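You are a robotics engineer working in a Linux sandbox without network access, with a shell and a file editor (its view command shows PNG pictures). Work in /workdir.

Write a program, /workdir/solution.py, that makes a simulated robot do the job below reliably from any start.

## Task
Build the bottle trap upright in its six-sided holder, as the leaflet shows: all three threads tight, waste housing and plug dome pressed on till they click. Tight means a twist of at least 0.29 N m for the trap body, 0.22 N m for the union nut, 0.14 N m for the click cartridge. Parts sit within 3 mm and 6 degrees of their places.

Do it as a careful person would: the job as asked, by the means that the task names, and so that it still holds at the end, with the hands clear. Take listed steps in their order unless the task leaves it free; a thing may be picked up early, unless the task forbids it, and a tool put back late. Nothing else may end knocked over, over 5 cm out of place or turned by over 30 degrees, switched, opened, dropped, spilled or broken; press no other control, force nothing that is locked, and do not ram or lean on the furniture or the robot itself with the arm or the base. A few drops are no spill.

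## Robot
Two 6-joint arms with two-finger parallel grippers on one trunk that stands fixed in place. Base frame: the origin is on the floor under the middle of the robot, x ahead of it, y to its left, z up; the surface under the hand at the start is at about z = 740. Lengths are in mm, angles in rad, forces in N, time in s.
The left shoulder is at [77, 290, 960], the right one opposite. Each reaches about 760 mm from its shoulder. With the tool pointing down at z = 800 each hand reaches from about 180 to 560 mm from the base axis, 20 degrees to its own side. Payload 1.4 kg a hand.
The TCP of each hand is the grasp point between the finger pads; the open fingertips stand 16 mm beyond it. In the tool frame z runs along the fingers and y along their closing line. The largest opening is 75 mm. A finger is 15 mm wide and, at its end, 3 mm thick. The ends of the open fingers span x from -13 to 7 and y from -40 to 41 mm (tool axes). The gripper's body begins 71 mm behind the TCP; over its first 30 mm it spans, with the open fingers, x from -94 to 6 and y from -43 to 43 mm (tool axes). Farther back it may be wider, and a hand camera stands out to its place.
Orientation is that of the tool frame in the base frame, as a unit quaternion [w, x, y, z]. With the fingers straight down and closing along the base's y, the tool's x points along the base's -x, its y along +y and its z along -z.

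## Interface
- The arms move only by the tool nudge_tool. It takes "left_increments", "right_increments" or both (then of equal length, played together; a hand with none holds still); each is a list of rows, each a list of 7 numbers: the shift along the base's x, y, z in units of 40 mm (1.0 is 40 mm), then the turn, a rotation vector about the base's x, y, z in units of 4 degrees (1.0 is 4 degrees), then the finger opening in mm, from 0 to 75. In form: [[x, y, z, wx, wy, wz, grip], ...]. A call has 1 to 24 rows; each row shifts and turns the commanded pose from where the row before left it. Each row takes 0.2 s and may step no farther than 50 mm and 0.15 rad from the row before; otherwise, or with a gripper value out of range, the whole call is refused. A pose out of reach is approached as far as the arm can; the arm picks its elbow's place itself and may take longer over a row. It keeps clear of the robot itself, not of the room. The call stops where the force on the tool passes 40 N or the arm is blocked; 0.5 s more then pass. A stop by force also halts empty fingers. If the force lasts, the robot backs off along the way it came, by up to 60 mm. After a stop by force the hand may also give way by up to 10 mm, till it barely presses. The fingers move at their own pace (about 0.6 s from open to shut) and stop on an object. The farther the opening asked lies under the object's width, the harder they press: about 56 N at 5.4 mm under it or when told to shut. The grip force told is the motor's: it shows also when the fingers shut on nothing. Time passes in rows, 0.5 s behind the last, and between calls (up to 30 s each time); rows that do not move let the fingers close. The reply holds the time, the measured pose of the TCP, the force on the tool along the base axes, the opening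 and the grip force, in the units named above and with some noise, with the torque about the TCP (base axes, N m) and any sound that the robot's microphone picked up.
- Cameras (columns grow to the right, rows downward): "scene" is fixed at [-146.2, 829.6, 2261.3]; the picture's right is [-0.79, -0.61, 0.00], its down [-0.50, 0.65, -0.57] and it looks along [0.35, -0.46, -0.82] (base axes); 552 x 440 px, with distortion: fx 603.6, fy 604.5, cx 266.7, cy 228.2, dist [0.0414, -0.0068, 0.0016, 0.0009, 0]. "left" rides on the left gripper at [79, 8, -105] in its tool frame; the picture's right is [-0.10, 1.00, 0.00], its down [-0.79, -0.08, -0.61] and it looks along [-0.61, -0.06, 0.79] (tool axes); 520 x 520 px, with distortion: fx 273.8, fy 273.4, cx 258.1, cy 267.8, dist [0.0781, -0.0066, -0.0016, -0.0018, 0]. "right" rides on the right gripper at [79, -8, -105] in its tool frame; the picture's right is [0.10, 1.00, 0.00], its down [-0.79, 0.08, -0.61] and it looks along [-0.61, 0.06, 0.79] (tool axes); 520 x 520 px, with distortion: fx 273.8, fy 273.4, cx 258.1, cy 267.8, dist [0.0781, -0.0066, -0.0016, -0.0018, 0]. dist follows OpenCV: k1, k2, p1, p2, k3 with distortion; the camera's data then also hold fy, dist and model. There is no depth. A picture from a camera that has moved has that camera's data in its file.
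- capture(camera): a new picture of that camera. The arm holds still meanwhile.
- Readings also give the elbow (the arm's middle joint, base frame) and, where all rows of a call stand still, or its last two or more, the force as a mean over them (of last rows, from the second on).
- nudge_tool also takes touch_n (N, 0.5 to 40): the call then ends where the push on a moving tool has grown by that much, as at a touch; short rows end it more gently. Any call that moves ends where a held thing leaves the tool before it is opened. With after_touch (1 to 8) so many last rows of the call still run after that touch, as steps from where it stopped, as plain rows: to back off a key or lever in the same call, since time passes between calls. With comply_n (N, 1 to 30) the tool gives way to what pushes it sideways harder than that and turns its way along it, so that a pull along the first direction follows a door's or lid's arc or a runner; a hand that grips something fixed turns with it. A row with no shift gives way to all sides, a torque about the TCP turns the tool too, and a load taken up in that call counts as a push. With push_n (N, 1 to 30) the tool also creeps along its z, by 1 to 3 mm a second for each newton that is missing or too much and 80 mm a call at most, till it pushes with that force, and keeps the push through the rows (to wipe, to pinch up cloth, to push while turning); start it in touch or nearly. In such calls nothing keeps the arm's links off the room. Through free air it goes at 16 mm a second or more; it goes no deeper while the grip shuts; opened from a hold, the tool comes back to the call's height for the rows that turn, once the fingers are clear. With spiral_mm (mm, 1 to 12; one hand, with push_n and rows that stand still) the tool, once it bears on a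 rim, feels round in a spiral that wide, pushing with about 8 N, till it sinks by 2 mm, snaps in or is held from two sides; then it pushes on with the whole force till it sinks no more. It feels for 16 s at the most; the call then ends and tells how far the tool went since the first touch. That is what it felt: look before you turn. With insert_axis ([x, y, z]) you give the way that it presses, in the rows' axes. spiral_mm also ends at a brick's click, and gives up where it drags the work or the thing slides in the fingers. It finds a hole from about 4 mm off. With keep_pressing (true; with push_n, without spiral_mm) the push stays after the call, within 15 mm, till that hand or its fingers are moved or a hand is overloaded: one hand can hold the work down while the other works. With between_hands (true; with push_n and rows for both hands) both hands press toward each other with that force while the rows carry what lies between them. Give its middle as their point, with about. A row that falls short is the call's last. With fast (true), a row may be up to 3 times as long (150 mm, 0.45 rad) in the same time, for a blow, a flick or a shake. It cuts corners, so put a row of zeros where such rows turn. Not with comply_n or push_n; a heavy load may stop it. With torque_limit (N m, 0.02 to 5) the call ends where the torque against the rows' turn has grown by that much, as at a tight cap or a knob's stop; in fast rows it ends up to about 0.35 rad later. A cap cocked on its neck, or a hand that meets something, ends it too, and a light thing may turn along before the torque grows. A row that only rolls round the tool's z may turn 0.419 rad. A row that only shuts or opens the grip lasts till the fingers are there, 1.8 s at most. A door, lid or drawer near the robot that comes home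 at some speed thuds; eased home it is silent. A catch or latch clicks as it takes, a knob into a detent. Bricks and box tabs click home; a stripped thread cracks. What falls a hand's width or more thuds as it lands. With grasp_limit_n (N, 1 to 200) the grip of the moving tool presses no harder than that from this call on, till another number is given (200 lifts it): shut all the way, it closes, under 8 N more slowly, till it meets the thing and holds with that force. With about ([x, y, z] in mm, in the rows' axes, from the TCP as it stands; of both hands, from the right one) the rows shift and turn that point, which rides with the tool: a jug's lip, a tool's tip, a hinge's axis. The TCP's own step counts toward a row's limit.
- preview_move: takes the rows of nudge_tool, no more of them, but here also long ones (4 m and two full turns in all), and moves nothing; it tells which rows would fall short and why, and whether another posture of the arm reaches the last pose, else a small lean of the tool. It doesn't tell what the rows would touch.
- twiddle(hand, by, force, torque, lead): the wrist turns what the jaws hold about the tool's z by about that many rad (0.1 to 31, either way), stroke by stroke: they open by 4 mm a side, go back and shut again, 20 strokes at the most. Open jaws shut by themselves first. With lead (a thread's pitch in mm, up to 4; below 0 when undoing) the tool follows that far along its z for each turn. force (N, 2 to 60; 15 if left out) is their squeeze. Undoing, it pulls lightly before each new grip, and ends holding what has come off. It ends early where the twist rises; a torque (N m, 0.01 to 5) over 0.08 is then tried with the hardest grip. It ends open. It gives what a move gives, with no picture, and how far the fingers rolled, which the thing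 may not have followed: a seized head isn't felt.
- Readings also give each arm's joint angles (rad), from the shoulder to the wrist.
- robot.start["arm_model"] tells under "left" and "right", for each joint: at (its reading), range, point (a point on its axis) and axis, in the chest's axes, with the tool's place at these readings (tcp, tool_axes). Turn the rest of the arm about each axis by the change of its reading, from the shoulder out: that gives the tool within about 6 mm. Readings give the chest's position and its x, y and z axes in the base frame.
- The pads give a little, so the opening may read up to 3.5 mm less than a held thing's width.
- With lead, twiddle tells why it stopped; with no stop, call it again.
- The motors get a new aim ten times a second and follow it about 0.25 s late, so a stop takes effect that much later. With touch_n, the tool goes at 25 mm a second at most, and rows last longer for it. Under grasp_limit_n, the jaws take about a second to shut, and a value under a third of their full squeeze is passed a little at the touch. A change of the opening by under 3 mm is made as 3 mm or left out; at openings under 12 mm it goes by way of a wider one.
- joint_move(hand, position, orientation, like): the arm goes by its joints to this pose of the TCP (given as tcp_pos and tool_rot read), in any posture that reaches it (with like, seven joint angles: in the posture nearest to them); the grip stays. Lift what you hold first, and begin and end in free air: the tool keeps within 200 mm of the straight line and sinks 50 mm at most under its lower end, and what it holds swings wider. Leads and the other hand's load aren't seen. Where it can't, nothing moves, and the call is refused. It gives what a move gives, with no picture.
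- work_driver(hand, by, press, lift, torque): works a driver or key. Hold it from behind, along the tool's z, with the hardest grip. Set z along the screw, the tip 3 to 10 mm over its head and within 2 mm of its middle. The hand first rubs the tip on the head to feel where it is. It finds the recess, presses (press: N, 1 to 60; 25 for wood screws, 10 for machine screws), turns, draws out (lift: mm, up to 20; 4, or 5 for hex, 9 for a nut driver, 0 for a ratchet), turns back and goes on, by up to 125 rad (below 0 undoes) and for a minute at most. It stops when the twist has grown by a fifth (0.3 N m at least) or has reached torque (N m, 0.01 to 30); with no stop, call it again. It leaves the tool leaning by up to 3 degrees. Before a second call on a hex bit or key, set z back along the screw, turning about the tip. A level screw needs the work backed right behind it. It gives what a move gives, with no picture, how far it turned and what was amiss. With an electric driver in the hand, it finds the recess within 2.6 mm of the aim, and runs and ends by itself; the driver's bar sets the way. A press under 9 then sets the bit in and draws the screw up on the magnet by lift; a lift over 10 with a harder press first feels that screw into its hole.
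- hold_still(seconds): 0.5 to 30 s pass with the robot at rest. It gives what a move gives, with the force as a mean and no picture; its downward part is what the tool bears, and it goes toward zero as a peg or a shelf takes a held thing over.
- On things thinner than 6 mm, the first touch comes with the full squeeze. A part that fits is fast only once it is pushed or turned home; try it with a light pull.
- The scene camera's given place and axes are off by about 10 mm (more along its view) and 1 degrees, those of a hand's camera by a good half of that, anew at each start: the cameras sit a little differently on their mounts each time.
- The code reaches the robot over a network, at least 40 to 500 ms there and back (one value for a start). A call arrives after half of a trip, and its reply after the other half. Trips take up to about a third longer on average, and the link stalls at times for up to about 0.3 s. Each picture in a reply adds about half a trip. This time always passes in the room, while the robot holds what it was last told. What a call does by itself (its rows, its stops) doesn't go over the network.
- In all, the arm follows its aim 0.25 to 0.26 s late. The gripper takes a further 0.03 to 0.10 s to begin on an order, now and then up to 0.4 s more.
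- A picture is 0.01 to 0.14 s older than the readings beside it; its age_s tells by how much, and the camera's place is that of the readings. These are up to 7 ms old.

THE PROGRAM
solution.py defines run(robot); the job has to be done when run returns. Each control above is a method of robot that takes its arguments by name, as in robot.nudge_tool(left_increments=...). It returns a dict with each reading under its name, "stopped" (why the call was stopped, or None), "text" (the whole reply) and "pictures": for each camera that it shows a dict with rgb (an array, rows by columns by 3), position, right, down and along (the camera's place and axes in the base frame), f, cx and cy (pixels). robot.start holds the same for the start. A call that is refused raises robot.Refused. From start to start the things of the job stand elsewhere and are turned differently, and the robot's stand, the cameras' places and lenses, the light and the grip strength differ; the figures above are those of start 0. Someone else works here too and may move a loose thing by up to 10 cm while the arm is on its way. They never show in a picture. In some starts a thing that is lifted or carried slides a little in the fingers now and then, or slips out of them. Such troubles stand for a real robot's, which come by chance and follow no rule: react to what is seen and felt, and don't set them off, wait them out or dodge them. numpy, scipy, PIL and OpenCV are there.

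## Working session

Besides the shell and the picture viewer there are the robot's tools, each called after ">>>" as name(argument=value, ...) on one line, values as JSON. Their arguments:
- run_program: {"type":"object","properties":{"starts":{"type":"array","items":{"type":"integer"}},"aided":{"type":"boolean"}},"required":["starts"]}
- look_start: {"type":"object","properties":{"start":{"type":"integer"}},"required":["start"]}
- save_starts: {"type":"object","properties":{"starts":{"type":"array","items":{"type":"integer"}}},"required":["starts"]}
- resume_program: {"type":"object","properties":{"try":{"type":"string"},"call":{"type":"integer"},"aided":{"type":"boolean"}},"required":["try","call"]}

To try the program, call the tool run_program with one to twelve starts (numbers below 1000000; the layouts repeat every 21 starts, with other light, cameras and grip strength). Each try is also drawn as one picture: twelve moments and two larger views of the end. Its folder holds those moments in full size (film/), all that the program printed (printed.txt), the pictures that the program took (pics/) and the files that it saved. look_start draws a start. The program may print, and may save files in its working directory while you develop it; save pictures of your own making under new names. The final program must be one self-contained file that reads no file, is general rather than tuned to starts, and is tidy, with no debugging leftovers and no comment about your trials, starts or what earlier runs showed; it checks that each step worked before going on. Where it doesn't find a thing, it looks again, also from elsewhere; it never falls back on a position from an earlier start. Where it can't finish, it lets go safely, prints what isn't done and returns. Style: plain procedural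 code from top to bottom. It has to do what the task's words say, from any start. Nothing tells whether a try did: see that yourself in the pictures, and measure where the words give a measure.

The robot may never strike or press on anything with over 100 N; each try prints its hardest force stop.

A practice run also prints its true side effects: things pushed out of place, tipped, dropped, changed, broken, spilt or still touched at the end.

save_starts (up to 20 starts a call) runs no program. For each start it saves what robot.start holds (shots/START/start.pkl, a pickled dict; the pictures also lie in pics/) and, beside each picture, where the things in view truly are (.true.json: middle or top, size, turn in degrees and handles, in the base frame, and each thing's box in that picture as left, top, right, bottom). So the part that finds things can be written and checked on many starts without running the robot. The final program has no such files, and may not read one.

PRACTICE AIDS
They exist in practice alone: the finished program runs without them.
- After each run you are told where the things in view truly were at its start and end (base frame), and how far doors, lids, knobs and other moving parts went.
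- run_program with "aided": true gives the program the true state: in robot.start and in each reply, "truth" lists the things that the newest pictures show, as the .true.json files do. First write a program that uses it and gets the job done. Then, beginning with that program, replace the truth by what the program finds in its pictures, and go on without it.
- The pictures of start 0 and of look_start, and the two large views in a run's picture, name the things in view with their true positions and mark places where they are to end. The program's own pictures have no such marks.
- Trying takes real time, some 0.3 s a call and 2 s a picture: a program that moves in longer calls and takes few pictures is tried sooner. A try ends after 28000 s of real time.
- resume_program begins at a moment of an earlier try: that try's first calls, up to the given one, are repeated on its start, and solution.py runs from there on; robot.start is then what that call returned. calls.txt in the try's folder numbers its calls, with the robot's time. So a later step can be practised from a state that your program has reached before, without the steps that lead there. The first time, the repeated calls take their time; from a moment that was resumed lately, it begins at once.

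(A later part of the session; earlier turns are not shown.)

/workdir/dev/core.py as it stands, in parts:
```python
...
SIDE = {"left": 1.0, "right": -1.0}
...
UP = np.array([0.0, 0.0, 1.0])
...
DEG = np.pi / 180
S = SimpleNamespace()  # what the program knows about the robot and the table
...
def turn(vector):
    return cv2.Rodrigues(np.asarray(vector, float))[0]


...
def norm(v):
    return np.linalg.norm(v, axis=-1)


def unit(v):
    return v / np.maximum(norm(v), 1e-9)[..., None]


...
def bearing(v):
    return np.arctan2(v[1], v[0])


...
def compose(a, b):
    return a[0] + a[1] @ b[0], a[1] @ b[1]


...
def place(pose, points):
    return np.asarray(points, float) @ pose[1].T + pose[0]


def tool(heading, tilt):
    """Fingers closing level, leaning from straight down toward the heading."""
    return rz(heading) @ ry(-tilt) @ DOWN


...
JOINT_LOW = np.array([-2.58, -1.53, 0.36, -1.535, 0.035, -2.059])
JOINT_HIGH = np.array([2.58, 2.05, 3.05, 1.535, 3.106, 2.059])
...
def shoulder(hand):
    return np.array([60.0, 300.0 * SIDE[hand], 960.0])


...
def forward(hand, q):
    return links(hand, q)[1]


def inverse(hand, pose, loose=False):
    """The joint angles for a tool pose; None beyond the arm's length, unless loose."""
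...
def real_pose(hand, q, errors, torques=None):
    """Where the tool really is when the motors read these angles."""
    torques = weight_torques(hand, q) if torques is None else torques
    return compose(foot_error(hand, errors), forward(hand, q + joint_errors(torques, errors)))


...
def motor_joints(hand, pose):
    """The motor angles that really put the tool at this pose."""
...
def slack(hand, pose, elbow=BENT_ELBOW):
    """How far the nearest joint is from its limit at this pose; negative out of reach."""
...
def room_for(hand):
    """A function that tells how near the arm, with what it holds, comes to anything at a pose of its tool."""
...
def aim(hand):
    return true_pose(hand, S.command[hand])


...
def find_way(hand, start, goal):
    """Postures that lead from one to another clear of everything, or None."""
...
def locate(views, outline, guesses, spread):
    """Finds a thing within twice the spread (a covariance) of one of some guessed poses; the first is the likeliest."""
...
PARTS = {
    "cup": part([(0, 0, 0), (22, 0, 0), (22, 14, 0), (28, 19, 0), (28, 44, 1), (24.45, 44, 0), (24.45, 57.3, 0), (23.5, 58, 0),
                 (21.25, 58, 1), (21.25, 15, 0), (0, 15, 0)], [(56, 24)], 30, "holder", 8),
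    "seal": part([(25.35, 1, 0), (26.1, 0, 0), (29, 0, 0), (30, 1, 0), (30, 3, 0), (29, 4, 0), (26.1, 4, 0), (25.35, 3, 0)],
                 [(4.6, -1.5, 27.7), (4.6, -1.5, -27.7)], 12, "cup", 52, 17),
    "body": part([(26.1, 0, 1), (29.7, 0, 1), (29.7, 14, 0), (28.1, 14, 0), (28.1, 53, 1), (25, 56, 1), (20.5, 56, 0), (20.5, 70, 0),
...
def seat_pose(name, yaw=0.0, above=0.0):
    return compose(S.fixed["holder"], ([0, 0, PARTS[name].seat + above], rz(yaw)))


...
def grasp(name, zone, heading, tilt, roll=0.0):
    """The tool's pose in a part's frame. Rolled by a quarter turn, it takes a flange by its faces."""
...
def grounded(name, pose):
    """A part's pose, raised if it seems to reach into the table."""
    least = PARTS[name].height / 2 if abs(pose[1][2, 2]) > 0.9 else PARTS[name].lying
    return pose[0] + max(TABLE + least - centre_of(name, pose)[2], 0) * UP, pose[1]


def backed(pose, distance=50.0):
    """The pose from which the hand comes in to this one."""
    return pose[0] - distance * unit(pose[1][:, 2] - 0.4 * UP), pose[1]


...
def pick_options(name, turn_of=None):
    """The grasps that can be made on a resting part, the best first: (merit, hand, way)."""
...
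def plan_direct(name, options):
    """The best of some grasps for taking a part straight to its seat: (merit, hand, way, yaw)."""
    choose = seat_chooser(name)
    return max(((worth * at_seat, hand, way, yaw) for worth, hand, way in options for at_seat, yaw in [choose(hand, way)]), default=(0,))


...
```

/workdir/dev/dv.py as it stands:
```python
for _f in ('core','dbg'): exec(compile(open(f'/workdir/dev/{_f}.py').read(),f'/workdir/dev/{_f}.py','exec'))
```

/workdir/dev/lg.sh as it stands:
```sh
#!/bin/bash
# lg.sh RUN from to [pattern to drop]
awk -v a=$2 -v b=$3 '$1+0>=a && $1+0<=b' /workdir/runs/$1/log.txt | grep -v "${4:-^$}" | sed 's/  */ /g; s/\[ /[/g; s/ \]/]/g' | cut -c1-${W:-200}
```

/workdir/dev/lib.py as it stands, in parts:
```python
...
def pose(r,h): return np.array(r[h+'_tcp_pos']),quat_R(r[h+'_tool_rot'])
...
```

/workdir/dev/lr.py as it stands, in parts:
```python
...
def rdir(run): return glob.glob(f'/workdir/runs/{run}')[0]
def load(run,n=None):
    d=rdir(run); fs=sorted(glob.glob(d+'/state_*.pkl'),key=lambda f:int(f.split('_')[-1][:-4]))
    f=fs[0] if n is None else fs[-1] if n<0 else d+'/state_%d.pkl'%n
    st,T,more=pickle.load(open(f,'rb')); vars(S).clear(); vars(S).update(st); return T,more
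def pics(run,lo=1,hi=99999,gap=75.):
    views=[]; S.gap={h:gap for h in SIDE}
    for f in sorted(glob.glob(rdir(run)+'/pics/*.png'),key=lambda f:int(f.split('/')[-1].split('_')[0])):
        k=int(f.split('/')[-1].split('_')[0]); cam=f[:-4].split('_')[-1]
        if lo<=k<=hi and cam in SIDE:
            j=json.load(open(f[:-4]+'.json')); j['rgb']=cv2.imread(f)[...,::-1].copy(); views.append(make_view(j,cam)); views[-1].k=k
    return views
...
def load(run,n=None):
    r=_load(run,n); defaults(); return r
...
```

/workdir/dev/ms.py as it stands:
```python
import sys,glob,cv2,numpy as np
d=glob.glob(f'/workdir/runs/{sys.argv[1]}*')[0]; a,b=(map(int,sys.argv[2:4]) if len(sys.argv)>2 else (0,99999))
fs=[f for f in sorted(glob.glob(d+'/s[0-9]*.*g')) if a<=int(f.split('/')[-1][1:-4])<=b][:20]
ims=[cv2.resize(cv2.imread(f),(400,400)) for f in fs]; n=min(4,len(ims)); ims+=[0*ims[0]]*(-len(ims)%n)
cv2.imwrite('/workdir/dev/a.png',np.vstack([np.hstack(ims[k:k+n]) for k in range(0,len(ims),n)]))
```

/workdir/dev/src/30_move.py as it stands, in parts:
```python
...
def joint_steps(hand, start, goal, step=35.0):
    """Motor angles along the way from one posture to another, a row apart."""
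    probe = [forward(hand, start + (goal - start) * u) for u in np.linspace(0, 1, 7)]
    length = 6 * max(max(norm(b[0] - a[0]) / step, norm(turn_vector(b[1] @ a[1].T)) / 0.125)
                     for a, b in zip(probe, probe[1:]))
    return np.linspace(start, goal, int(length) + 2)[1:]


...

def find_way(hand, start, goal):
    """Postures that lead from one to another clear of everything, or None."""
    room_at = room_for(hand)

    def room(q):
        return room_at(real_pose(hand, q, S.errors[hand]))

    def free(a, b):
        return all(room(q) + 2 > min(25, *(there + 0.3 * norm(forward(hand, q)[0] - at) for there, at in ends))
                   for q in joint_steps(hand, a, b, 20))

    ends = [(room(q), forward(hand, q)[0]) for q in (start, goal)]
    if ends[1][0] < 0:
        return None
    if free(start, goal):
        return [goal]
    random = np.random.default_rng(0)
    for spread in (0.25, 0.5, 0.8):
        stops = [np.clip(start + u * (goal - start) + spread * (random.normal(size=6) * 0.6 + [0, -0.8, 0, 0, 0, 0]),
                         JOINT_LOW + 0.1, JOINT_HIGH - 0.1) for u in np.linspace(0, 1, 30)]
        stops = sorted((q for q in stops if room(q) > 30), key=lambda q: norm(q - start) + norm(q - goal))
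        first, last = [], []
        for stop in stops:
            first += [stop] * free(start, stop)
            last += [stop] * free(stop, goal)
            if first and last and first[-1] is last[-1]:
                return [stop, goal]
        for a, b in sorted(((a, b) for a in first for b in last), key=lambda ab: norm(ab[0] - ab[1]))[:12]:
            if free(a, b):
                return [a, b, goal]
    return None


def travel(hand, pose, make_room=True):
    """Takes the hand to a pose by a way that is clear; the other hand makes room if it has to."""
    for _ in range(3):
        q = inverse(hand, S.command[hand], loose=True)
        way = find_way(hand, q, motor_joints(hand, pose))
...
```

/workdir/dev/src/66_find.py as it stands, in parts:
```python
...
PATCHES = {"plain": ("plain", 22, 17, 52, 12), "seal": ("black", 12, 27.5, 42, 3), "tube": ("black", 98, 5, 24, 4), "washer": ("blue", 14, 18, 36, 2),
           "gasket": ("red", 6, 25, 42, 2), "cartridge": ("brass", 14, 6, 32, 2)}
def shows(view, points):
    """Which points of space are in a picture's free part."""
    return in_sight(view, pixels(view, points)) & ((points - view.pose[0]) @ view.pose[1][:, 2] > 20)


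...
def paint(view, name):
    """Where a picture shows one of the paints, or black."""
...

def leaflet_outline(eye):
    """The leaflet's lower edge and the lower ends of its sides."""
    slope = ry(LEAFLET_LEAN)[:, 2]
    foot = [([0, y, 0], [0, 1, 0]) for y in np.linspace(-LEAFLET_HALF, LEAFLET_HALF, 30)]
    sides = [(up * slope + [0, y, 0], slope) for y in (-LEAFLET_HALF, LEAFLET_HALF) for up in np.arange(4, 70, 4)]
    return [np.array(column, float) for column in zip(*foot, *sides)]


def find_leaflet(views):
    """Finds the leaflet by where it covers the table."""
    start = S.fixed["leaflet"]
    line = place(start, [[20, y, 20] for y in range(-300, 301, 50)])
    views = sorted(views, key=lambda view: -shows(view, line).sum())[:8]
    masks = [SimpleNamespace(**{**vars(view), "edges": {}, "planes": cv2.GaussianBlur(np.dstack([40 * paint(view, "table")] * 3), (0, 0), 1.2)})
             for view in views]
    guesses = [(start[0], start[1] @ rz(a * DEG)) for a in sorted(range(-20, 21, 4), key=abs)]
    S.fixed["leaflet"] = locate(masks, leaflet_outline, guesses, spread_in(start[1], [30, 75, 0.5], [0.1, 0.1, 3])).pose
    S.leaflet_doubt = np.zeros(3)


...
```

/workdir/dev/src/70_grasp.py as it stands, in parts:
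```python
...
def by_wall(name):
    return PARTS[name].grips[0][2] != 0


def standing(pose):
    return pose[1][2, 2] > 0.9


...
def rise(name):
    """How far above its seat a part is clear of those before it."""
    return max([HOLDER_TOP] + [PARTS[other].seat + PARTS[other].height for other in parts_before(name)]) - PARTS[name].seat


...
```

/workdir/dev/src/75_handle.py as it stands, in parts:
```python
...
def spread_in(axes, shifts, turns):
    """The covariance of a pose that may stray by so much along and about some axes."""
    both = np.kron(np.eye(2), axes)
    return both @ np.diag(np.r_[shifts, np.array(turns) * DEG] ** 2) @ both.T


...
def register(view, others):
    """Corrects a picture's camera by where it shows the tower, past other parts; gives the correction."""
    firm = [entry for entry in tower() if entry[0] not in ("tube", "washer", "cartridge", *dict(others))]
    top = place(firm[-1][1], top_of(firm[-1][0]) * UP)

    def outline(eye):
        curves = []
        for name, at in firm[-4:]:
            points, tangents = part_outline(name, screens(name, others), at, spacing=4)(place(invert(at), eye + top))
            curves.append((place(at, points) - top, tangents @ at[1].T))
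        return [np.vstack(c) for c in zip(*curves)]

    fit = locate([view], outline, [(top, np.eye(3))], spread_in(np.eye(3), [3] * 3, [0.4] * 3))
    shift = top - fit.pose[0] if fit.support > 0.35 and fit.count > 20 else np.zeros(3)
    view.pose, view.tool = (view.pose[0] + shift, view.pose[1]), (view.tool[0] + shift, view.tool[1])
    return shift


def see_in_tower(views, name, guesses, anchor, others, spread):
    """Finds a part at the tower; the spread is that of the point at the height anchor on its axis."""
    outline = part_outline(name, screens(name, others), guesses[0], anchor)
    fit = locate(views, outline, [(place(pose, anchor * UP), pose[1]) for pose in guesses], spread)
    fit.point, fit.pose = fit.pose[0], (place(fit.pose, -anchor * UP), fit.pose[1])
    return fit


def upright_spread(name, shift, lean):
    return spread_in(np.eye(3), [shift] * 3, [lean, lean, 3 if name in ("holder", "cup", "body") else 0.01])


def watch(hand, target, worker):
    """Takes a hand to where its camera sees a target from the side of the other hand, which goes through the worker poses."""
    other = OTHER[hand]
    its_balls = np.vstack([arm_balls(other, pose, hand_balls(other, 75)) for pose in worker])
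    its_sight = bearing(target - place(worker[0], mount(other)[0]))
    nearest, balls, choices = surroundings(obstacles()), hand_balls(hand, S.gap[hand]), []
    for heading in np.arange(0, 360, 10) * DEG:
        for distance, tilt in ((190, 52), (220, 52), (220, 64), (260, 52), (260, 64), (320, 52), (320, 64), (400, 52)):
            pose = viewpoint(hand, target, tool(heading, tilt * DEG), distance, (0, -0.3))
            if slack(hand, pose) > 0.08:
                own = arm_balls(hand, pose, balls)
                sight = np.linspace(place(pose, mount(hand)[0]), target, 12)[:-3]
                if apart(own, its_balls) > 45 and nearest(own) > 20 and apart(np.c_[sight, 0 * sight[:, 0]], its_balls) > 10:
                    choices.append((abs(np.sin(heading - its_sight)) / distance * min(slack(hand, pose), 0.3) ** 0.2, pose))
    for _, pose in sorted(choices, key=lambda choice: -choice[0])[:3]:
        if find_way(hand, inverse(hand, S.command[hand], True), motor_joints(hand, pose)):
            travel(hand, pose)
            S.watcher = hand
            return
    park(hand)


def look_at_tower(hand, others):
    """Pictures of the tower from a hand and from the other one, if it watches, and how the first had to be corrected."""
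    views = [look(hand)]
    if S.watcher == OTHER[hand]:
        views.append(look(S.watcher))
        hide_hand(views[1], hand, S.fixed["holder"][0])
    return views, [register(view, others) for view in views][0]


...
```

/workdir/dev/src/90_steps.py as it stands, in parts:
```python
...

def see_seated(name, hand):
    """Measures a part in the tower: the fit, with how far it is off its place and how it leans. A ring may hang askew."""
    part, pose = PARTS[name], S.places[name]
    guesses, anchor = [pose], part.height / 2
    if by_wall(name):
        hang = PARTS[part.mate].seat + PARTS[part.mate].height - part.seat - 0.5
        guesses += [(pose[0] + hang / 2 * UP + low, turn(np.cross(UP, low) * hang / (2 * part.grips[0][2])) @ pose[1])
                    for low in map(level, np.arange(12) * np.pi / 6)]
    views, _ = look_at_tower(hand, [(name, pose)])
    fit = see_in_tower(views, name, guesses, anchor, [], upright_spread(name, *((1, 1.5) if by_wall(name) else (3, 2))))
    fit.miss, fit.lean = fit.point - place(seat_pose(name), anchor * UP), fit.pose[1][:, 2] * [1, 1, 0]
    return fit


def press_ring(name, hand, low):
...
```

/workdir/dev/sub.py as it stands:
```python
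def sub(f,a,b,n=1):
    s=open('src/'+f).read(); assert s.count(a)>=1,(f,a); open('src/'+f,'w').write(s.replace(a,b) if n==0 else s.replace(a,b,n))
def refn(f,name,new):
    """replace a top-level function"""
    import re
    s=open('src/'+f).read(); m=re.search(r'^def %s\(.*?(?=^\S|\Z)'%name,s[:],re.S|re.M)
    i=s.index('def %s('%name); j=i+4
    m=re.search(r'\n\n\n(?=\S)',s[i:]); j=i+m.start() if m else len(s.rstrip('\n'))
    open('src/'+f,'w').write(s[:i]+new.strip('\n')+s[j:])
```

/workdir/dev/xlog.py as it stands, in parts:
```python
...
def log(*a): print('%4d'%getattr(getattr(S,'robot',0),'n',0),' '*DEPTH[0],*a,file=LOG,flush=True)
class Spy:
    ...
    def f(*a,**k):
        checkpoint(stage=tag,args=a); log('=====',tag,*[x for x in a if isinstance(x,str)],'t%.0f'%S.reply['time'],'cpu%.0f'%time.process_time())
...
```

```bash
cd /workdir/dev; W=150 ./lg.sh 049_start46 158 262 ' reg ' | sed 's/T\[\([a-z]*\) /T[/' | head -44; python3 ms.py 049_start46 170 230
```

```text
 164 see cup 0.74(0.69)/264 moved [0.1 0.1 0.] at [0.4 0.1 65.7] lean [0.9 0.3] T[[520.0, 100.0] yaw -90.0 tilt 0 z [748.0, 806.0]]
 164 see seal 0.73(0.72)/175 moved [0.5 0.3 1.3] at [1.4 -0.4 71.5] lean [-0.1 0.2] T[[521.0, 99.0] yaw -39.0 tilt 0 z [812.0, 816.0]]
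 167 see cup 0.71(0.64)/262 moved [0.2 -0. 0.] at [0.6 0.1 65.7] lean [0.9 0.1] T[[520.0, 99.0] yaw -90.0 tilt 1 z [748.0, 807.0]]
 167 see seal 0.75(0.72)/174 moved [0.2 -0.1 0.6] at [1.5 -0.9 71.3] lean [-0.4 0.4] T[[521.0, 98.0] yaw -39.0 tilt 1 z [811.0, 816.0]]
 170 see cup 0.68(0.60)/266 moved [-0.1 0.1 0.1] at [0.5 0.1 65.8] lean [1. 0.1] T[[520.0, 101.0] yaw -90.0 tilt 0 z [748.0, 806.0]]
 170 see seal 0.52(0.25)/175 moved [0.8 -2.4 0.8] at [1.9 -2.9 69.7] lean [-0.1 0.1] T[[518.0, 98.0] yaw -40.0 tilt 2 z [804.0, 811.0]]
 178 see cup 0.53(0.51)/261 moved [1.1 1.1 0.8] at [1.6 1.2 66.6] lean [1.1 0.3] T[[521.0, 101.0] yaw -90.0 tilt 3 z [747.0, 809.0]]
 178 see seal 0.40(0.39)/170 moved [-1.1 0. -0.1] at [-0. -0.1 69.] lean [0.4 -0.5] T[[518.0, 101.0] yaw -39.0 tilt 5 z [807.0, 817.0]]
 180 ===== flatten_ring seal left t274 cpu68
 182 see seal 0.73(0.72)/158 moved [-3.7 -2.3 6.7] at [-3.7 -2.3 60.7] lean [-15.7 -8.2] T[[515.0, 97.0] yaw -41.0 tilt 21 z [786.0, 818.0]]
 182 SEAT seal 0.73 [-3.7 -2.3 6.7] [-15.7 -8.2]
 182 PRESS RING seal [-0.27 -0.14 0.]
 200 lowered 17.7 of 17.0 at [517.7 99.8 812.] lag [0.5 -1. -2.7] F [0.5, -0.4, 0.4] T [0.01, 0.06, -0.02] gap 52.6
 204 see seal 0.50(0.46)/154 moved [0.3 -0.5 0.6] at [0.3 -0.5 54.6] lean [1. -0.5] T[[515.0, 97.0] yaw -41.0 tilt 21 z [786.0, 818.0]]
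 204 SEAT seal 0.50 [0.3 -0.5 0.6] [1. -0.5]
 204 ===== check_seat seal left t294 cpu70
 206 see seal 0.50(0.45)/154 moved [0.4 -0.6 0.6] at [0.4 -0.6 54.6] lean [1.1 -0.6] T[[515.0, 97.0] yaw -41.0 tilt 21 z [786.0, 818.0]]
 206 SEAT seal 0.50 [0.4 -0.6 0.6] [1.1 -0.6]
 206 ===== build_in body t294 cpu71
 206 direct body 91 0.44
 206 take body left 0 [-75. 48. 0.] q2 2.51
 210 resting body 14 0.77/243 [1.3 3.6 1.7] [-0.5 0.5 -0.] T[[376.0, 333.0] yaw -132.0 tilt 92 z [725.0, 806.0]]
 218 resting body 4 0.78/224 [-0. -1.8 -0.1] [-0.1 0. -0.5] T[[376.0, 333.0] yaw -132.0 tilt 92 z [725.0, 806.0]]
 228 held body 0.66/219 [-0.7 -0.6 0.6] [0.2 0.2 -0.2] gap 39.2 T[[361.0, 346.0] yaw -131.0 tilt 92 z [771.0, 851.0]]
 228 taken True gap 39.2
 228 ===== put_in body left t326 cpu73
 232 watch right [452. -17. 854.]
 234 see cup 0.58(0.58)/171 moved [0.4 -0.2 -0.3] at [0.4 -0.2 65.7] lean [0.3 -0.1] T[[520.0, 99.0] yaw -90.0 tilt 0 z [748.0, 806.0]]
 234 see body 0.56(0.47)/420 moved [-0. -1. -0.1] at [-4.8 -0.3 86.4] lean [1.5 0.5] T[[520.0, 106.0] yaw 50.0 tilt 1 z [826.0, 899.0]]
 238 see cup 0.60(0.57)/166 moved [0.2 0. -0.1] at [0.5 -0.2 65.5] lean [0.6 -0.] T[[520.0, 99.0] yaw -90.0 tilt 0 z [748.0, 806.0]]
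 238 see body 0.56(0.43)/366 moved [0.4 1.3 -0.3] at [1.6 1. 74.6] lean [-0.1 0.3] T[[526.0, 107.0] yaw 51.0 tilt 1 z [814.0, 888.0]]
 242 see cup 0.60(0.57)/157 moved [0.1 -0. -0.3] at [0.6 -0.2 65.2] lean [0.9 0.] T[[520.0, 99.0] yaw -90.0 tilt 0 z [748.0, 806.0]]
 242 see body 0.55(0.40)/366 moved [0.2 0.1 0.1] at [0.9 0.4 73.4] lean [-0.1 -0.2] T[[525.0, 106.0] yaw 51.0 tilt 1 z [813.0, 887.0]]
 250 lowered 0.8 of 6.0 at [513.1 101.7 879.] lag [-4.9 -2.2 -8.5] F [-1.7, 0.4, 7.2] T [0.25, 0.15, 0.06] gap 39.2
 253 see cup 0.67(0.64)/119 moved [-0.2 0.1 -0.5] at [-0.2 0.1 65.5] lean [0.1 0.] T[[519.0, 100.0] yaw -90.0 tilt 0 z [748.0, 806.0]]
 253 see body 0.57(0.49)/366 moved [-2.1 0.2 0.5] at [-0.9 -0.1 68.2] lean [1.2 -0.3] T[[524.0, 106.0] yaw 51.0 tilt 0 z [809.0, 882.0]]
 260 see cup 0.62(0.61)/171 moved [0. 0.1 -0.2] at [-0.1 0.1 65.3] lean [0.4 0.4] T[[519.0, 100.0] yaw -90.0 tilt 0 z [748.0, 806.0]]
 260 see body 0.57(0.48)/364 moved [-0.9 -1. 0.3] at [-1.8 -0.4 74.6] lean [0.1 0.1] T[[523.0, 106.0] yaw 50.0 tilt 1 z [815.0, 888.0]]
```

View /workdir/dev/a.png

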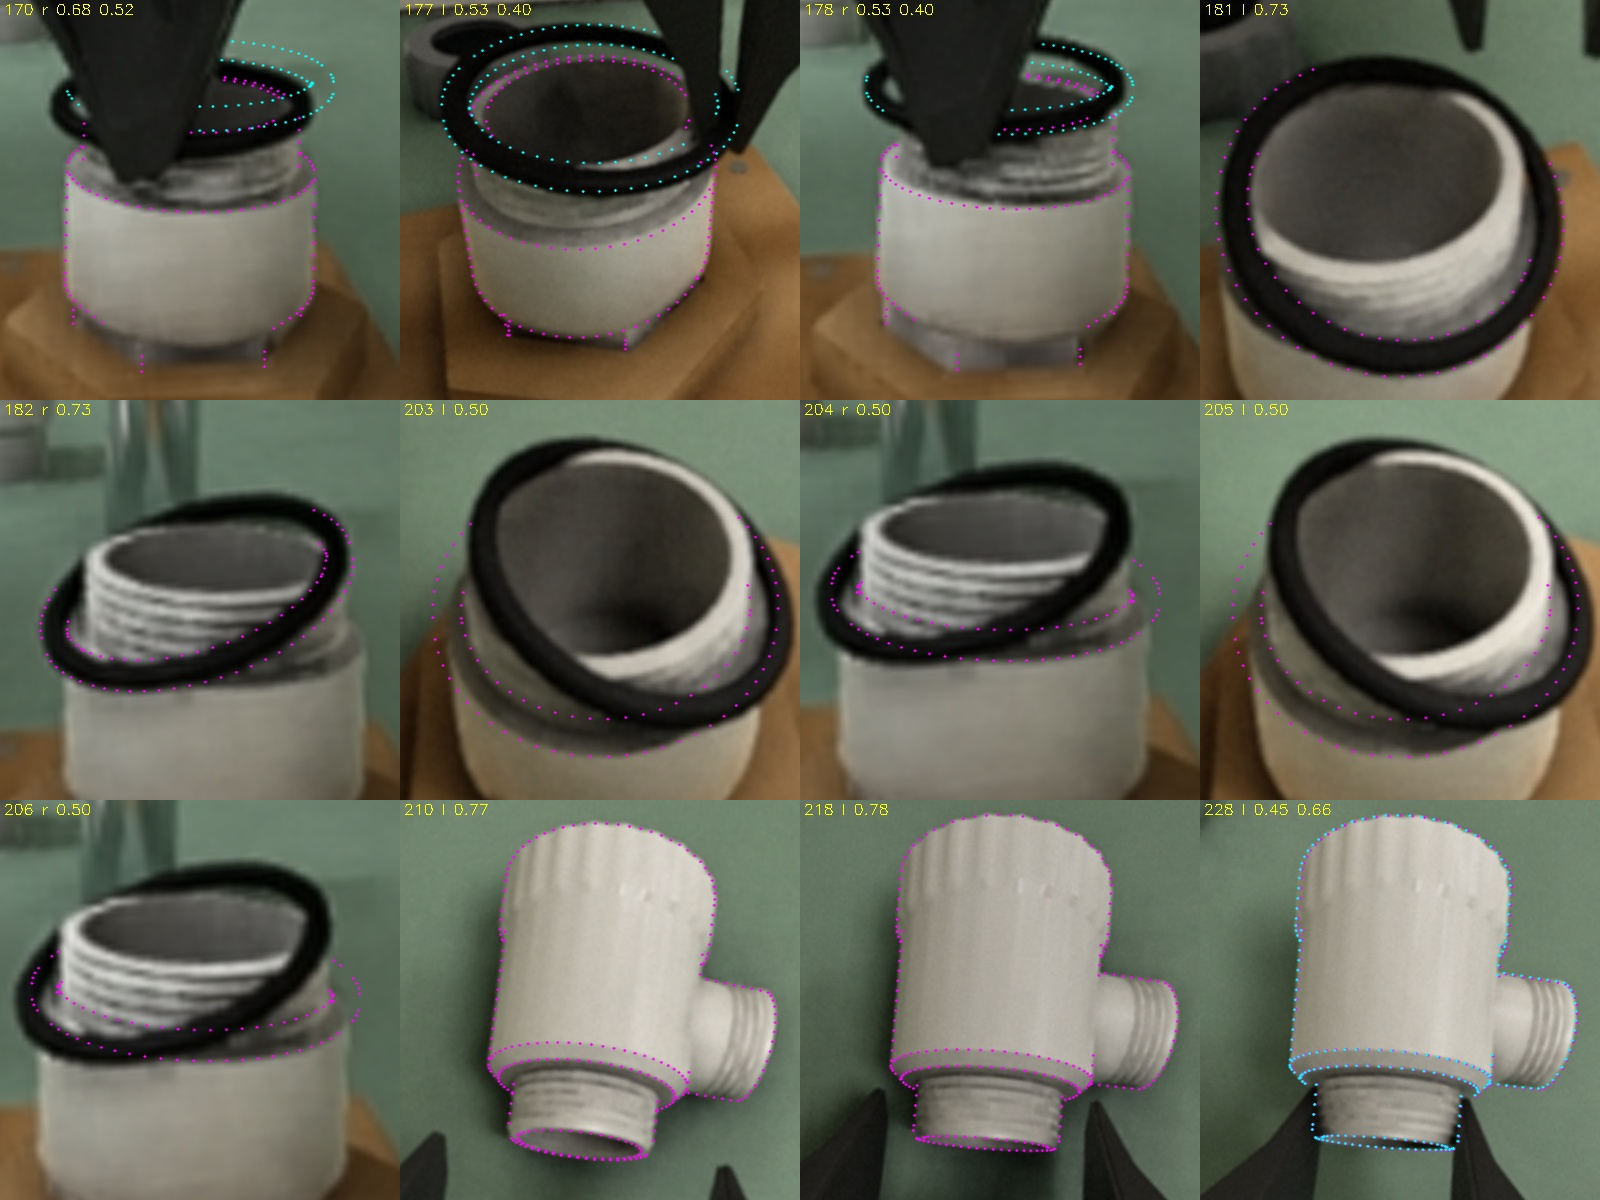

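```bash
cd /workdir/dev; W=150 ./lg.sh 049_start47 189 293 ' reg ' | sed 's/T\[\([a-z]*\) /T[/' | grep -v SEAT | head -40; python3 ms.py 049_start47 210 250; python3 -c "
import cv2; a=cv2.imread('a.png'); cv2.imwrite('a.png',cv2.resize(a,None,fx=.7,fy=.7,interpolation=cv2.INTER_AREA))"
```

```text
 189 see cup 0.77(0.66)/282 moved [-0.8 -0.1 -0.1] at [-0.8 -0.1 36.9] lean [0.5 0.3] T[[520.0, -300.0] yaw 151.0 tilt 0 z [748.0, 806.0]]
 189 ===== build_in seal t402 cpu78
 189 direct seal 105 0.69
 189 take seal right 0 [270. 12. 0.] q2 1.31
 193 resting seal 14 0.95/125 [-2.3 -1.1 2.1] [-0.1 0.1 -0.] T[[465.0, -467.0] yaw -90.0 tilt 0 z [754.0, 758.0]]
 202 resting seal 4 0.93/112 [0.1 0.7 0.7] [-0.1 0.1 0.] T[[465.0, -467.0] yaw -90.0 tilt 0 z [754.0, 758.0]]
 208 held seal 0.91/114 [0.4 0.4 0.1] [0.2 -0.2 -0.] gap 4.6 T[[463.0, -459.0] yaw -94.0 tilt 1 z [807.0, 812.0]]
 208 taken True gap 4.6
 208 ===== put_in seal right t438 cpu80
 212 watch left [524. -103. 862.]
 214 see cup 0.60(0.31)/304 moved [-0.6 0.1 0.7] at [-0.6 0.1 66.7] lean [0.1 0.1] T[[520.0, -300.0] yaw 151.0 tilt 0 z [748.0, 806.0]]
 214 see seal 0.79(0.61)/186 moved [2. -0.5 -2.3] at [1.5 -2.2 84.4] lean [-0.1 -0.2] T[[518.0, -302.0] yaw -4.0 tilt 0 z [828.0, 832.0]]
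 217 see cup 0.57(0.32)/282 moved [-0.2 0. 0.2] at [-0.8 0.1 66.9] lean [0.3 0.1] T[[520.0, -300.0] yaw 151.0 tilt 0 z [748.0, 806.0]]
 217 see seal 0.71(0.35)/184 moved [-0.6 -0.7 0.6] at [-1.5 -1.1 76.6] lean [-0.2 -0.2] T[[516.0, -301.0] yaw -4.0 tilt 0 z [819.0, 824.0]]
 224 see cup 0.57(0.25)/269 moved [-0.1 0. -0.] at [-0.9 0.2 66.8] lean [0.3 0.1] T[[520.0, -300.0] yaw 151.0 tilt 0 z [748.0, 806.0]]
 224 see seal 0.68(0.27)/182 moved [0.4 0.7 -1.1] at [-0.9 0.8 67.8] lean [0.1 -0.2] T[[516.0, -299.0] yaw -4.0 tilt 1 z [811.0, 816.0]]
 228 see cup 0.56(0.26)/275 moved [-0.3 0.1 0.3] at [-1.2 0.2 67.2] lean [0.4 0.1] T[[520.0, -300.0] yaw 151.0 tilt 0 z [748.0, 806.0]]
 228 see seal 0.68(0.29)/181 moved [0.4 0.5 0.4] at [-1.1 0.4 69.6] lean [-0.1 -0.] T[[516.0, -299.0] yaw -4.0 tilt 0 z [813.0, 817.0]]
 230 ===== flatten_ring seal right t475 cpu83
 232 see seal 0.49(0.35)/142 moved [-1.9 -0.3 6.7] at [-1.9 -0.3 60.7] lean [-11.6 -7.3] T[[514.0, -298.0] yaw -4.0 tilt 27 z [783.0, 820.0]]
 232 PRESS RING seal [-0.2 -0.13 0.]
 245 lowered 17.6 of 17.0 at [519.9 -303.7 810.9] lag [0.8 0.7 -2.4] F [5.8, 0.1, 6.2] T [-0.11, 0.21, 0.0] gap 52.9
 249 see seal 0.39(0.33)/152 moved [-0.9 0.8 6.3] at [-0.9 0.8 60.3] lean [-13.7 0.3] T[[502.0, -313.0] yaw 81.0 tilt 71 z [752.0, 825.0]]
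 249 PRESS RING seal [-0.24 0.01 0.]
 267 lowered 19.5 of 17.0 at [519.6 -303.5 809.2] lag [0.5 1.2 -0.4] F [0.7, 0.1, 1.6] T [0.02, 0.03, 0.04] gap 52.7
 271 see seal 0.43(0.42)/148 moved [-0. -0.1 6.3] at [-0. -0.1 60.3] lean [-13.8 0.] T[[502.0, -313.0] yaw 81.0 tilt 71 z [752.0, 825.0]]
 271 PRESS RING seal [-0.24 0. 0.]
 289 lowered 19.7 of 17.0 at [520.7 -301.9 809.3] lag [-0.5 2.1 0.] F [-0.3, -0.2, 1.2] T [0.0, 0.03, -0.01] gap 52.7
 291 ===== check_seat seal right t560 cpu88
 293 see seal 0.42(0.39)/115 moved [0.4 -1.7 7.] at [0.4 -1.7 61.] lean [7.2 -12.2] T[[502.0, -313.0] yaw 81.0 tilt 71 z [752.0, 825.0]]
 293 ===== build_in body t560 cpu89
 293 direct body 84 0.29
 293 ===== shift_part body t560 cpu90
 293 move body 0.73 [512. 24. 770.]
 293 take body left 0 [104. -48. 0.] q2 1.35
```

View /workdir/dev/a.png

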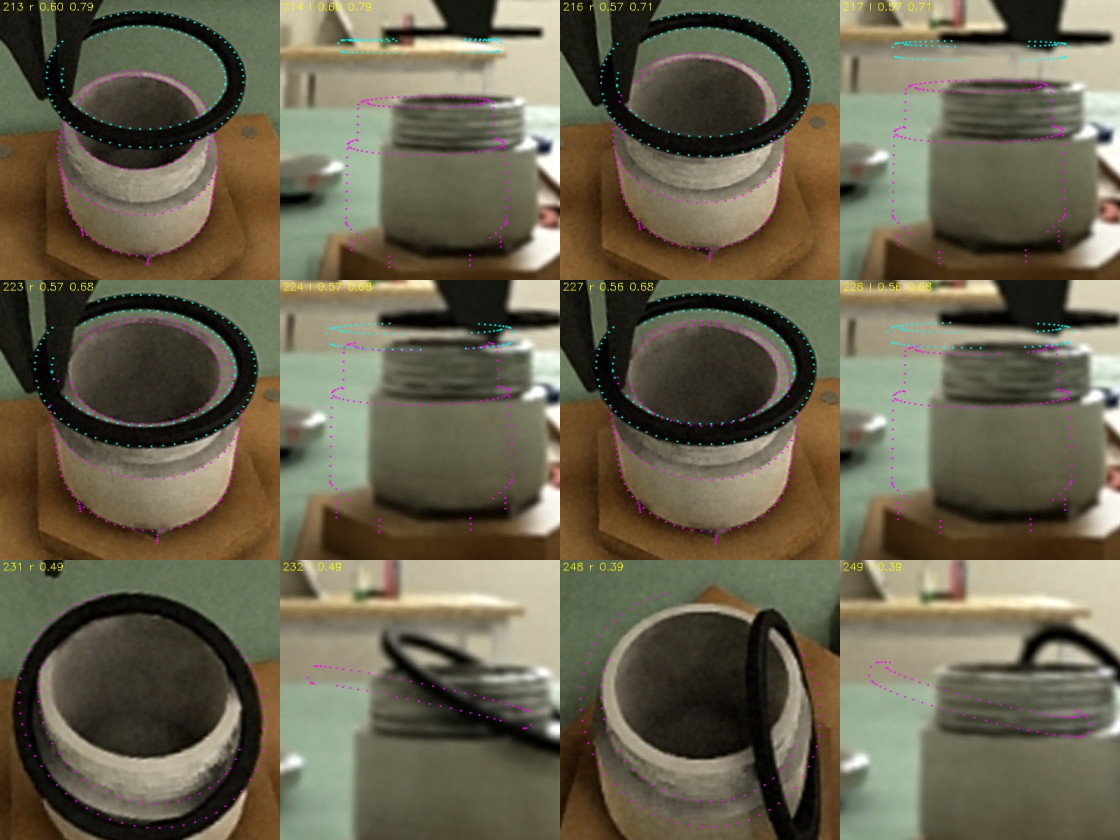

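```bash
cd /workdir/dev; export OMP_NUM_THREADS=1; cat > t19.py <<'E'
exec(open('lr.py').read())
import sys
np.set_printoptions(suppress=True,linewidth=200,precision=1)
for run in sys.argv[1:]:
    R=[r for r in pickle.load(open(rdir(run)+'/rec.pkl','rb')) if r[0]=='r']
    out=[]; last={}
    for _,n,h,s,sup,read in R:
        q=inverse(h,read,True)
        if (norm(s)>5 or sup<0.45) and (h not in last or norm(last[h]-read[0])>25):
            out.append('%d%s q2=%.2f %s %.2f'%(n,h[0],q[2],s.round().astype(int),sup)); last[h]=read[0]
    sups=np.array([r[4] for r in R]); print(run,len(R),np.percentile(sups,[2,10,50]).round(2).tolist(),'; '.join(out))
E
python3 t19.py 049_start{44,47,58,43,46,48} 046_start{21,24,33} | sed 's/  */ /g' | cut -c1-900
```

```text
049_start44 115 [0.51, 0.54, 0.66] 
049_start47 248 [0.19, 0.33, 0.51] 169l q2=1.02 [ 7 1 -1] 0.56; 214l q2=0.81 [0 0 0] 0.32; 338l q2=0.97 [ 8 0 -1] 0.52; 358r q2=2.51 [-2 -1 1] 0.41; 938l q2=0.93 [0 0 0] 0.30; 968l q2=1.01 [ 7 0 -1] 0.53; 1014r q2=2.56 [ 0 -1 0] 0.42; 1092l q2=0.92 [9 0 0] 0.59; 1137l q2=0.67 [0 0 0] 0.19; 1468l q2=0.92 [ 7 -2 -1] 0.65
049_start58 64 [0.3, 0.38, 0.63] 118l q2=0.86 [0 0 0] 0.41; 168l q2=1.88 [0 0 0] 0.31
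049_start43 123 [0.44, 0.48, 0.6] 186l q2=2.55 [ 1 -5 -2] 0.52; 249l q2=2.12 [-5 1 1] 0.48; 775r q2=1.61 [-4 0 -1] 0.43; 795r q2=1.82 [-3 -3 -1] 0.42; 799l q2=1.93 [-5 -2 1] 0.64; 810r q2=1.76 [-1 5 -2] 0.45
049_start46 275 [0.31, 0.38, 0.52] 170l q2=1.39 [ 3 -4 7] 0.57; 238l q2=1.97 [ 0 0 -1] 0.44; 495r q2=2.23 [-3 1 1] 0.44; 1221r q2=1.17 [-6 0 2] 0.68; 1273r q2=1.97 [-5 1 2] 0.69; 1360l q2=2.21 [-5 0 0] 0.45; 1491l q2=2.40 [ 0 -1 -1] 0.38; 1496r q2=1.62 [-6 -1 3] 0.63; 1498r q2=1.49 [-5 -2 2] 0.62; 1505l q2=1.78 [-4 -2 0] 0.38; 1607l q2=1.43 [-2 -2 -1] 0.43
049_start48 103 [0.5, 0.54, 0.65] 
046_start21 143 [0.39, 0.48, 0.56] 288l q2=1.72 [-1 0 -1] 0.37; 974r q2=1.81 [-1 -1 1] 0.45
046_start24 119 [0.57, 0.6, 0.66] 
046_start33 123 [0.39, 0.46, 0.6] 253l q2=1.08 [0 0 0] 0.44; 284l q2=1.93 [0 0 0] 0.33; 301l q2=2.07 [ 0 -1 0] 0.42; 732r q2=1.58 [-3 -2 0] 0.40; 771r q2=1.71 [-1 1 0] 0.41
```

```bash
cd /workdir/dev; export OMP_NUM_THREADS=1; W=150 ./lg.sh 049_start58 598 600 ' reg \|see' | head -12; cat > t20.py <<'E'
exec(open('lr.py').read())
np.set_printoptions(suppress=True,linewidth=200,precision=2)
load('049_start58',598)
o=pick_options('housing'); print([(round(w,2),h,(np.array(y[1:])/DEG).round().tolist()) for w,h,y in o[:4]])
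w,hand,way,yaw=plan_direct('housing',o); pose=backed(compose(grounded('housing',S.places['housing']),grasp('housing',*way)))
S.grip[hand]=75; room=room_for(hand); print(S.gap,room(pose),room(aim(hand)),motor_joints(hand,pose),inverse(hand,S.command[hand],True), aim('left')[0])
S.command['left']=forward('left',motor_joints('left',(np.array([215, 470, 1010.0]), tool(0.8, 0.3))))
t=time.time(); print(find_way(hand,inverse(hand,S.command[hand],True),motor_joints(hand,pose)),time.time()-t)
room=room_for(hand)
for d in (0,20,40,60,100,140): print(d,[round(room((pose[0]+d*v,pose[1]))) for v in (UP,-pose[1][:,2],unit(UP-pose[1][:,2]))],slack(hand,(pose[0]+d*UP,pose[1])))
load('049_start47',-1); print(S.built[-1])
hand='left'; foot=S.places['housing'][0]
for h in SIDE: S.command[h]=forward(h,motor_joints(h,(np.array([215, 470*SIDE[h], 1010.0]), tool(0.8*SIDE[h], 0.3))))
room=room_for(hand)
for aside in np.arange(20,-21,-5):
    R=tool(bearing(foot-shoulder(hand))-aside*DEG,90*DEG); pose=foot-2*UP-11*R[:,2],R
    print(aside,round(slack(hand,pose),2),round(slack(hand,backed(pose,40)),2),round(room(pose)),round(room(backed(pose,40))),motor_joints(hand,pose))
E
python3 t20.py
```

```text
 598 SEAT nut 0.75 [0. -0.1 -0.4] [1. 0.1]
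 598 ===== build_in housing t1065 cpu104
 598 direct housing 29 0.92
 598 take housing right 0 [30. 37. 0.] q2 1.00
 598 TROUBLE no clear way for the right hand
 598 ===== build_in housing t1065 cpu107
 598 direct housing 29 0.80
 598 take housing right 0 [330. 43. 0.] q2 0.97
 598 TROUBLE no clear way for the right hand
 598 ===== build_in housing t1065 cpu112
 598 direct housing 29 0.55
 598 take housing right 0 [30. 37. 0.] q2 1.00
[(np.float64(0.94), 'right', [45.0, 56.0, 0.0]), (np.float64(0.94), 'right', [45.0, 61.0, 0.0]), (np.float64(0.89), 'right', [60.0, 56.0, 0.0]), (np.float64(0.89), 'right', [60.0, 61.0, 0.0])]
{'left': 75.2, 'right': 72.0} 33.37507556151188 18.812034852008992 [ 0.01  1.06  0.89  0.71  0.96 -0.87] [ 0.11  0.51  1.4   0.93  1.3  -0.8 ] [ 213.13  470.05 1005.97]
None 1.3212525844573975
0 [33, 33, 33] 0.04290890766533417
20 [37, 31, 34] -0.017408288672841388
40 [43, 35, 39] -0.10027678757667036
60 [45, 39, 39] -0.22395450171949471
100 [64, 50, 52] -1.0
140 [90, 62, 67] -1.0
cartridge
20 -1.0 0.38 8 21 [ 0.77  1.6   0.21 -0.14  1.07 -0.  ]
15 0.09 0.45 8 21 [ 0.8   1.47  0.48 -0.28  1.18 -0.  ]
10 0.15 0.49 8 21 [ 0.82  1.41  0.6  -0.34  1.29 -0.  ]
5 0.18 0.52 8 21 [ 0.85  1.38  0.65 -0.37  1.4  -0.  ]
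0 0.19 0.53 8 21 [ 0.87  1.37  0.68 -0.38  1.52 -0.  ]
-5 0.18 0.52 8 21 [ 0.9   1.37  0.67 -0.38  1.63 -0.  ]
-10 0.15 0.49 8 21 [ 0.92  1.39  0.63 -0.36  1.74 -0.  ]
-15 0.09 0.45 8 21 [ 0.95  1.43  0.56 -0.32  1.86 -0.  ]
-20 0.01 0.38 8 21 [ 0.97  1.51  0.4  -0.23  1.97 -0.  ]
```

```bash
cd /workdir/dev; export OMP_NUM_THREADS=1
python3 - <<'E'
exec(open('sub.py').read())
refn('30_move.py','find_way','''
def find_way(hand, start, goal):
    """Postures that lead from one to another clear of everything, or None. Trees of ways grow from both ends till they meet."""
    room_at = room_for(hand)

    def room(q):
        return room_at(real_pose(hand, q, S.errors[hand]))

    def free(a, b):
        return all(room(q) + 2 > min(25, *(there + 0.3 * norm(forward(hand, q)[0] - at) for there, at in ends))
                   for q in joint_steps(hand, a, b, 20)[::-1])

    def nearest(ways, q):
        return min(ways, key=lambda way: norm((way[-1] - q) * [2, 2, 1.5, 1, 1, 0.7]))

    def cut_short(way):
        ahead = next(k for k in range(len(way) - 1, 0, -1) if k == 1 or free(way[0], way[k]))
        return [way[ahead]] + (cut_short(way[ahead:]) if ahead < len(way) - 1 else [])

    ends = [(room(q), forward(hand, q)[0]) for q in (start, goal)]
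    if ends[1][0] < 0:
        return None
    if free(start, goal):
        return [goal]
    random, trees = np.random.default_rng(len(S.tried)), ([[start]], [[goal]])
    for k in range(900):
        spread = random.uniform(0.1, 0.4 + k / 400)
        toward = start + random.random() * (goal - start) + spread * (0.6 * random.normal(size=6) + [0, -0.8, 0, 0, 0, 0])
        way = nearest(trees[k % 2], toward)
        stop = np.clip(way[-1] + (toward - way[-1]) * random.uniform(0.2, 1), JOINT_LOW + 0.1, JOINT_HIGH - 0.1)
        if free(way[-1], stop):
            trees[k % 2].append(way + [stop])
            first, last = nearest(trees[0], stop), nearest(trees[1], stop)
            if free(first[-1], last[-1]):
                return cut_short(first + last[::-1])
    return None
''')
sub('75_handle.py','''    fit = locate([view], outline, [(top, np.eye(3))], spread_in(np.eye(3), [3] * 3, [0.4] * 3))
    shift = top - fit.pose[0] if fit.support > 0.35 and fit.count > 20 else np.zeros(3)
''','''    fit = locate([view], outline, [(top, np.eye(3))], spread_in(np.eye(3), [3] * 3, [0.4] * 3))
    if fit.support < 0.5:
        wide = locate([view], outline, [(top, np.eye(3))], spread_in(np.eye(3), [10, 10, 4], [0.5] * 3))
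        fit = wide if wide.support > fit.support + 0.07 else fit
    view.registered = fit.support > 0.35 and fit.count > 20
    shift = (top - fit.pose[0]) * view.registered
''')
sub('75_handle.py','''    return views, [register(view, others) for view in views][0]
''','''    shifts = [register(view, others) for view in views]
    return [view for view in views if view.registered or view.hand == hand], shifts[0]
''')
sub('75_handle.py','''* min(slack(hand, pose), 0.3) ** 0.2, pose))''','''* min(slack(hand, pose), 0.35) ** 0.5, pose))''')
sub('66_find.py','''def leaflet_outline''','''def stencil(view, name):
    """A picture in which nothing but one paint shows."""
    return SimpleNamespace(**{**vars(view), "edges": {}, "planes": cv2.GaussianBlur(np.dstack([40 * paint(view, name)] * 3), (0, 0), 1.2)})


def leaflet_outline''')
sub('66_find.py','''    masks = [SimpleNamespace(**{**vars(view), "edges": {}, "planes": cv2.GaussianBlur(np.dstack([40 * paint(view, "table")] * 3), (0, 0), 1.2)})
             for view in views]
''','''    masks = [stencil(view, "table") for view in views]
''')
refn('90_steps.py','see_seated','''
def see_seated(name, hand):
    """Measures a part in the tower: the fit, with how far it is off its place and how it leans. A ring may be wedged or hang on the rim."""
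    part, pose = PARTS[name], S.places[name]
    guesses, anchor = [pose], part.height / 2
    views, _ = look_at_tower(hand, [(name, pose)])
    if by_wall(name):
        views, hang = [stencil(view, PATCHES[name][0]) for view in views], rise(name) - part.height * (name == "gasket") * 0
        guesses += [(pose[0] + hang / 2 * UP + aside * low, turn(np.cross(UP, low) * steep * hang / part.radius) @ pose[1])
                    for low in map(level, np.arange(12) * np.pi / 6) for aside, steep in ((1, 0.4), (5, 0.85))]
    fit = see_in_tower(views, name, guesses, anchor, [], upright_spread(name, *((1.5, 3) if by_wall(name) else (3, 2))))
    fit.miss, fit.lean = fit.point - place(seat_pose(name), anchor * UP), fit.pose[1][:, 2] * [1, 1, 0]
    return fit
'''.replace(' - part.height * (name == "gasket") * 0',''))
sub('70_grasp.py','return pose[1][2, 2] > 0.9','return pose[1][2, 2] > 0.8')
E
./build.sh xlog.py; python3 t20.py 2>&1 | head -4 | cut -c1-400; cat > t21.py <<'E'
exec(open('lr.py').read())
import re,sys
np.set_printoptions(suppress=True,linewidth=200,precision=1)
ims=[]
for run in sys.argv[1:]:
    L=open(rdir(run)+'/log.txt').read().split('\n'); st=None
    for i,l in enumerate(L):
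        w=l.split()
        if len(w)>3 and w[1]=='=====' and w[2] in('check_seat','flatten_ring'): st=int(w[0])
        if len(w)>3 and w[1]=='SEAT' and w[2] in('seal','gasket') and (w[0]!=str(st+2) or 'check_seat' not in L[i-4] or run<'048'):
            n=int(w[0]); load(run,st); V=pics(run,n-1,n,14.)
            if not V: continue
            if len(V)==2 and V[0].hand==V[1].hand: V=V[1:]
            S.watcher=V[1].hand if len(V)>1 else None; S.read[V[0].hand]=V[0].read
            Q=list(V); look=lambda h: Q.pop(0)
            t=time.time(); f=see_seated(w[2],V[0].hand)
            print(run[-2:],n,w[2],len(V),'old',w[3],'new %.2f(%.2f)/%d'%(f.support,f.least,f.count),f.miss,'lean %.1f'%(norm(f.lean)/DEG),re.search(r'tilt.*',L[i-1]).group(0),'%.1fs'%(time.time()-t))
E
python3 t21.py 049_start{44,47,58,43,46,48} 046_start{21,23,24,26,33}
```

```text
[(np.float64(0.94), 'right', [45.0, 56.0, 0.0]), (np.float64(0.94), 'right', [45.0, 61.0, 0.0]), (np.float64(0.89), 'right', [60.0, 56.0, 0.0]), (np.float64(0.89), 'right', [60.0, 61.0, 0.0])]
{'left': 75.2, 'right': 72.0} 33.37507556151188 18.812034852008992 [ 0.01  1.06  0.89  0.71  0.96 -0.87] [ 0.11  0.51  1.4   0.93  1.3  -0.8 ] [ 213.13  470.05 1005.97]
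[array([-0.12,  0.56,  1.44,  1.24,  1.28, -0.88]), array([-0.16,  0.59,  0.99,  0.84,  0.88, -1.  ]), array([ 0.01,  1.06,  0.89,  0.71,  0.96, -0.87])] 0.31714868545532227
0 [33, 33, 33] 0.04290890766533417
44 183 seal 1 old 0.84 new 0.00(0.00)/0 [0. 0. 0.] lean 0.0 tilt 0 z [792.0, 796.0]] 0.6s
47 249 seal 2 old 0.39 new 0.21(0.00)/113 [ 6.9 -2.5  8.7] lean 25.9 tilt 71 z [752.0, 825.0]] 1.5s
47 271 seal 1 old 0.43 new 0.59(0.59)/84 [-4.7  1.5  6.3] lean 22.9 tilt 71 z [752.0, 825.0]] 0.6s
58 198 seal 2 old 0.70 new 0.58(0.58)/76 [ 8.1 -0.8  8.6] lean 23.8 tilt 0 z [792.0, 796.0]] 1.1s
43 198 seal 1 old 0.50 new 0.00(0.00)/72 [0. 0. 0.] lean 0.0 tilt 2 z [797.0, 804.0]] 0.6s
46 182 seal 1 old 0.73 new 0.37(0.37)/72 [ 4.7 -1.2  6.9] lean 20.8 tilt 21 z [786.0, 818.0]] 0.6s
46 204 seal 1 old 0.50 new 0.35(0.35)/74 [3.4 0.5 9.2] lean 11.2 tilt 21 z [786.0, 818.0]] 0.9s
48 180 seal 1 old 0.77 new 0.88(0.00)/4 [ 4.9 -2.9  6.7] lean 21.9 tilt 0 z [792.0, 796.0]] 0.8s
21 252 seal 1 old 0.58 new 0.32(0.32)/68 [6.1 2.4 7.4] lean 21.3 tilt 14 z [788.0, 813.0]] 0.7s
21 728 gasket 1 old 0.49 new 0.00(0.00)/0 [0. 0. 0.] lean 0.0 tilt 7 z [950.0, 968.0]] 0.3s
21 741 gasket 1 old 0.61 new 0.00(0.00)/0 [0. 0. 0.] lean 0.0 tilt 0 z [952.0, 960.0]] 0.3s
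23 204 seal 1 old 0.81 new 0.34(0.34)/56 [-0.1  5.4  5.8] lean 20.1 tilt 10 z [790.0, 808.0]] 0.6s
23 216 seal 1 old 0.67 new 0.35(0.35)/72 [ 3.  -0.1  8.8] lean 13.0 tilt 10 z [790.0, 808.0]] 0.6s
23 230 seal 1 old 0.74 new 0.46(0.46)/48 [0.1 5.6 6.2] lean 21.2 tilt 10 z [790.0, 808.0]] 0.6s
24 240 seal 2 old 0.85 new 0.29(0.13)/135 [ 1.6 -0.6  8.3] lean 11.4 tilt 0 z [792.0, 796.0]] 1.2s
26 285 seal 1 old 0.51 new 0.33(0.33)/35 [-3.  -5.   5.9] lean 21.0 tilt 8 z [794.0, 809.0]] 0.8s
26 322 seal 2 old 0.52 new 0.58(0.56)/150 [-0.4 -0.8  6. ] lean 8.2 tilt 8 z [794.0, 809.0]] 1.4s
33 249 seal 1 old 0.48 new 0.34(0.34)/66 [2.9 6.2 7.5] lean 20.3 tilt 8 z [794.0, 810.0]] 0.8s
33 262 seal 2 old 0.50 new 0.24(0.07)/146 [1.8 3.3 8.8] lean 9.6 tilt 8 z [794.0, 810.0]] 1.4s
```

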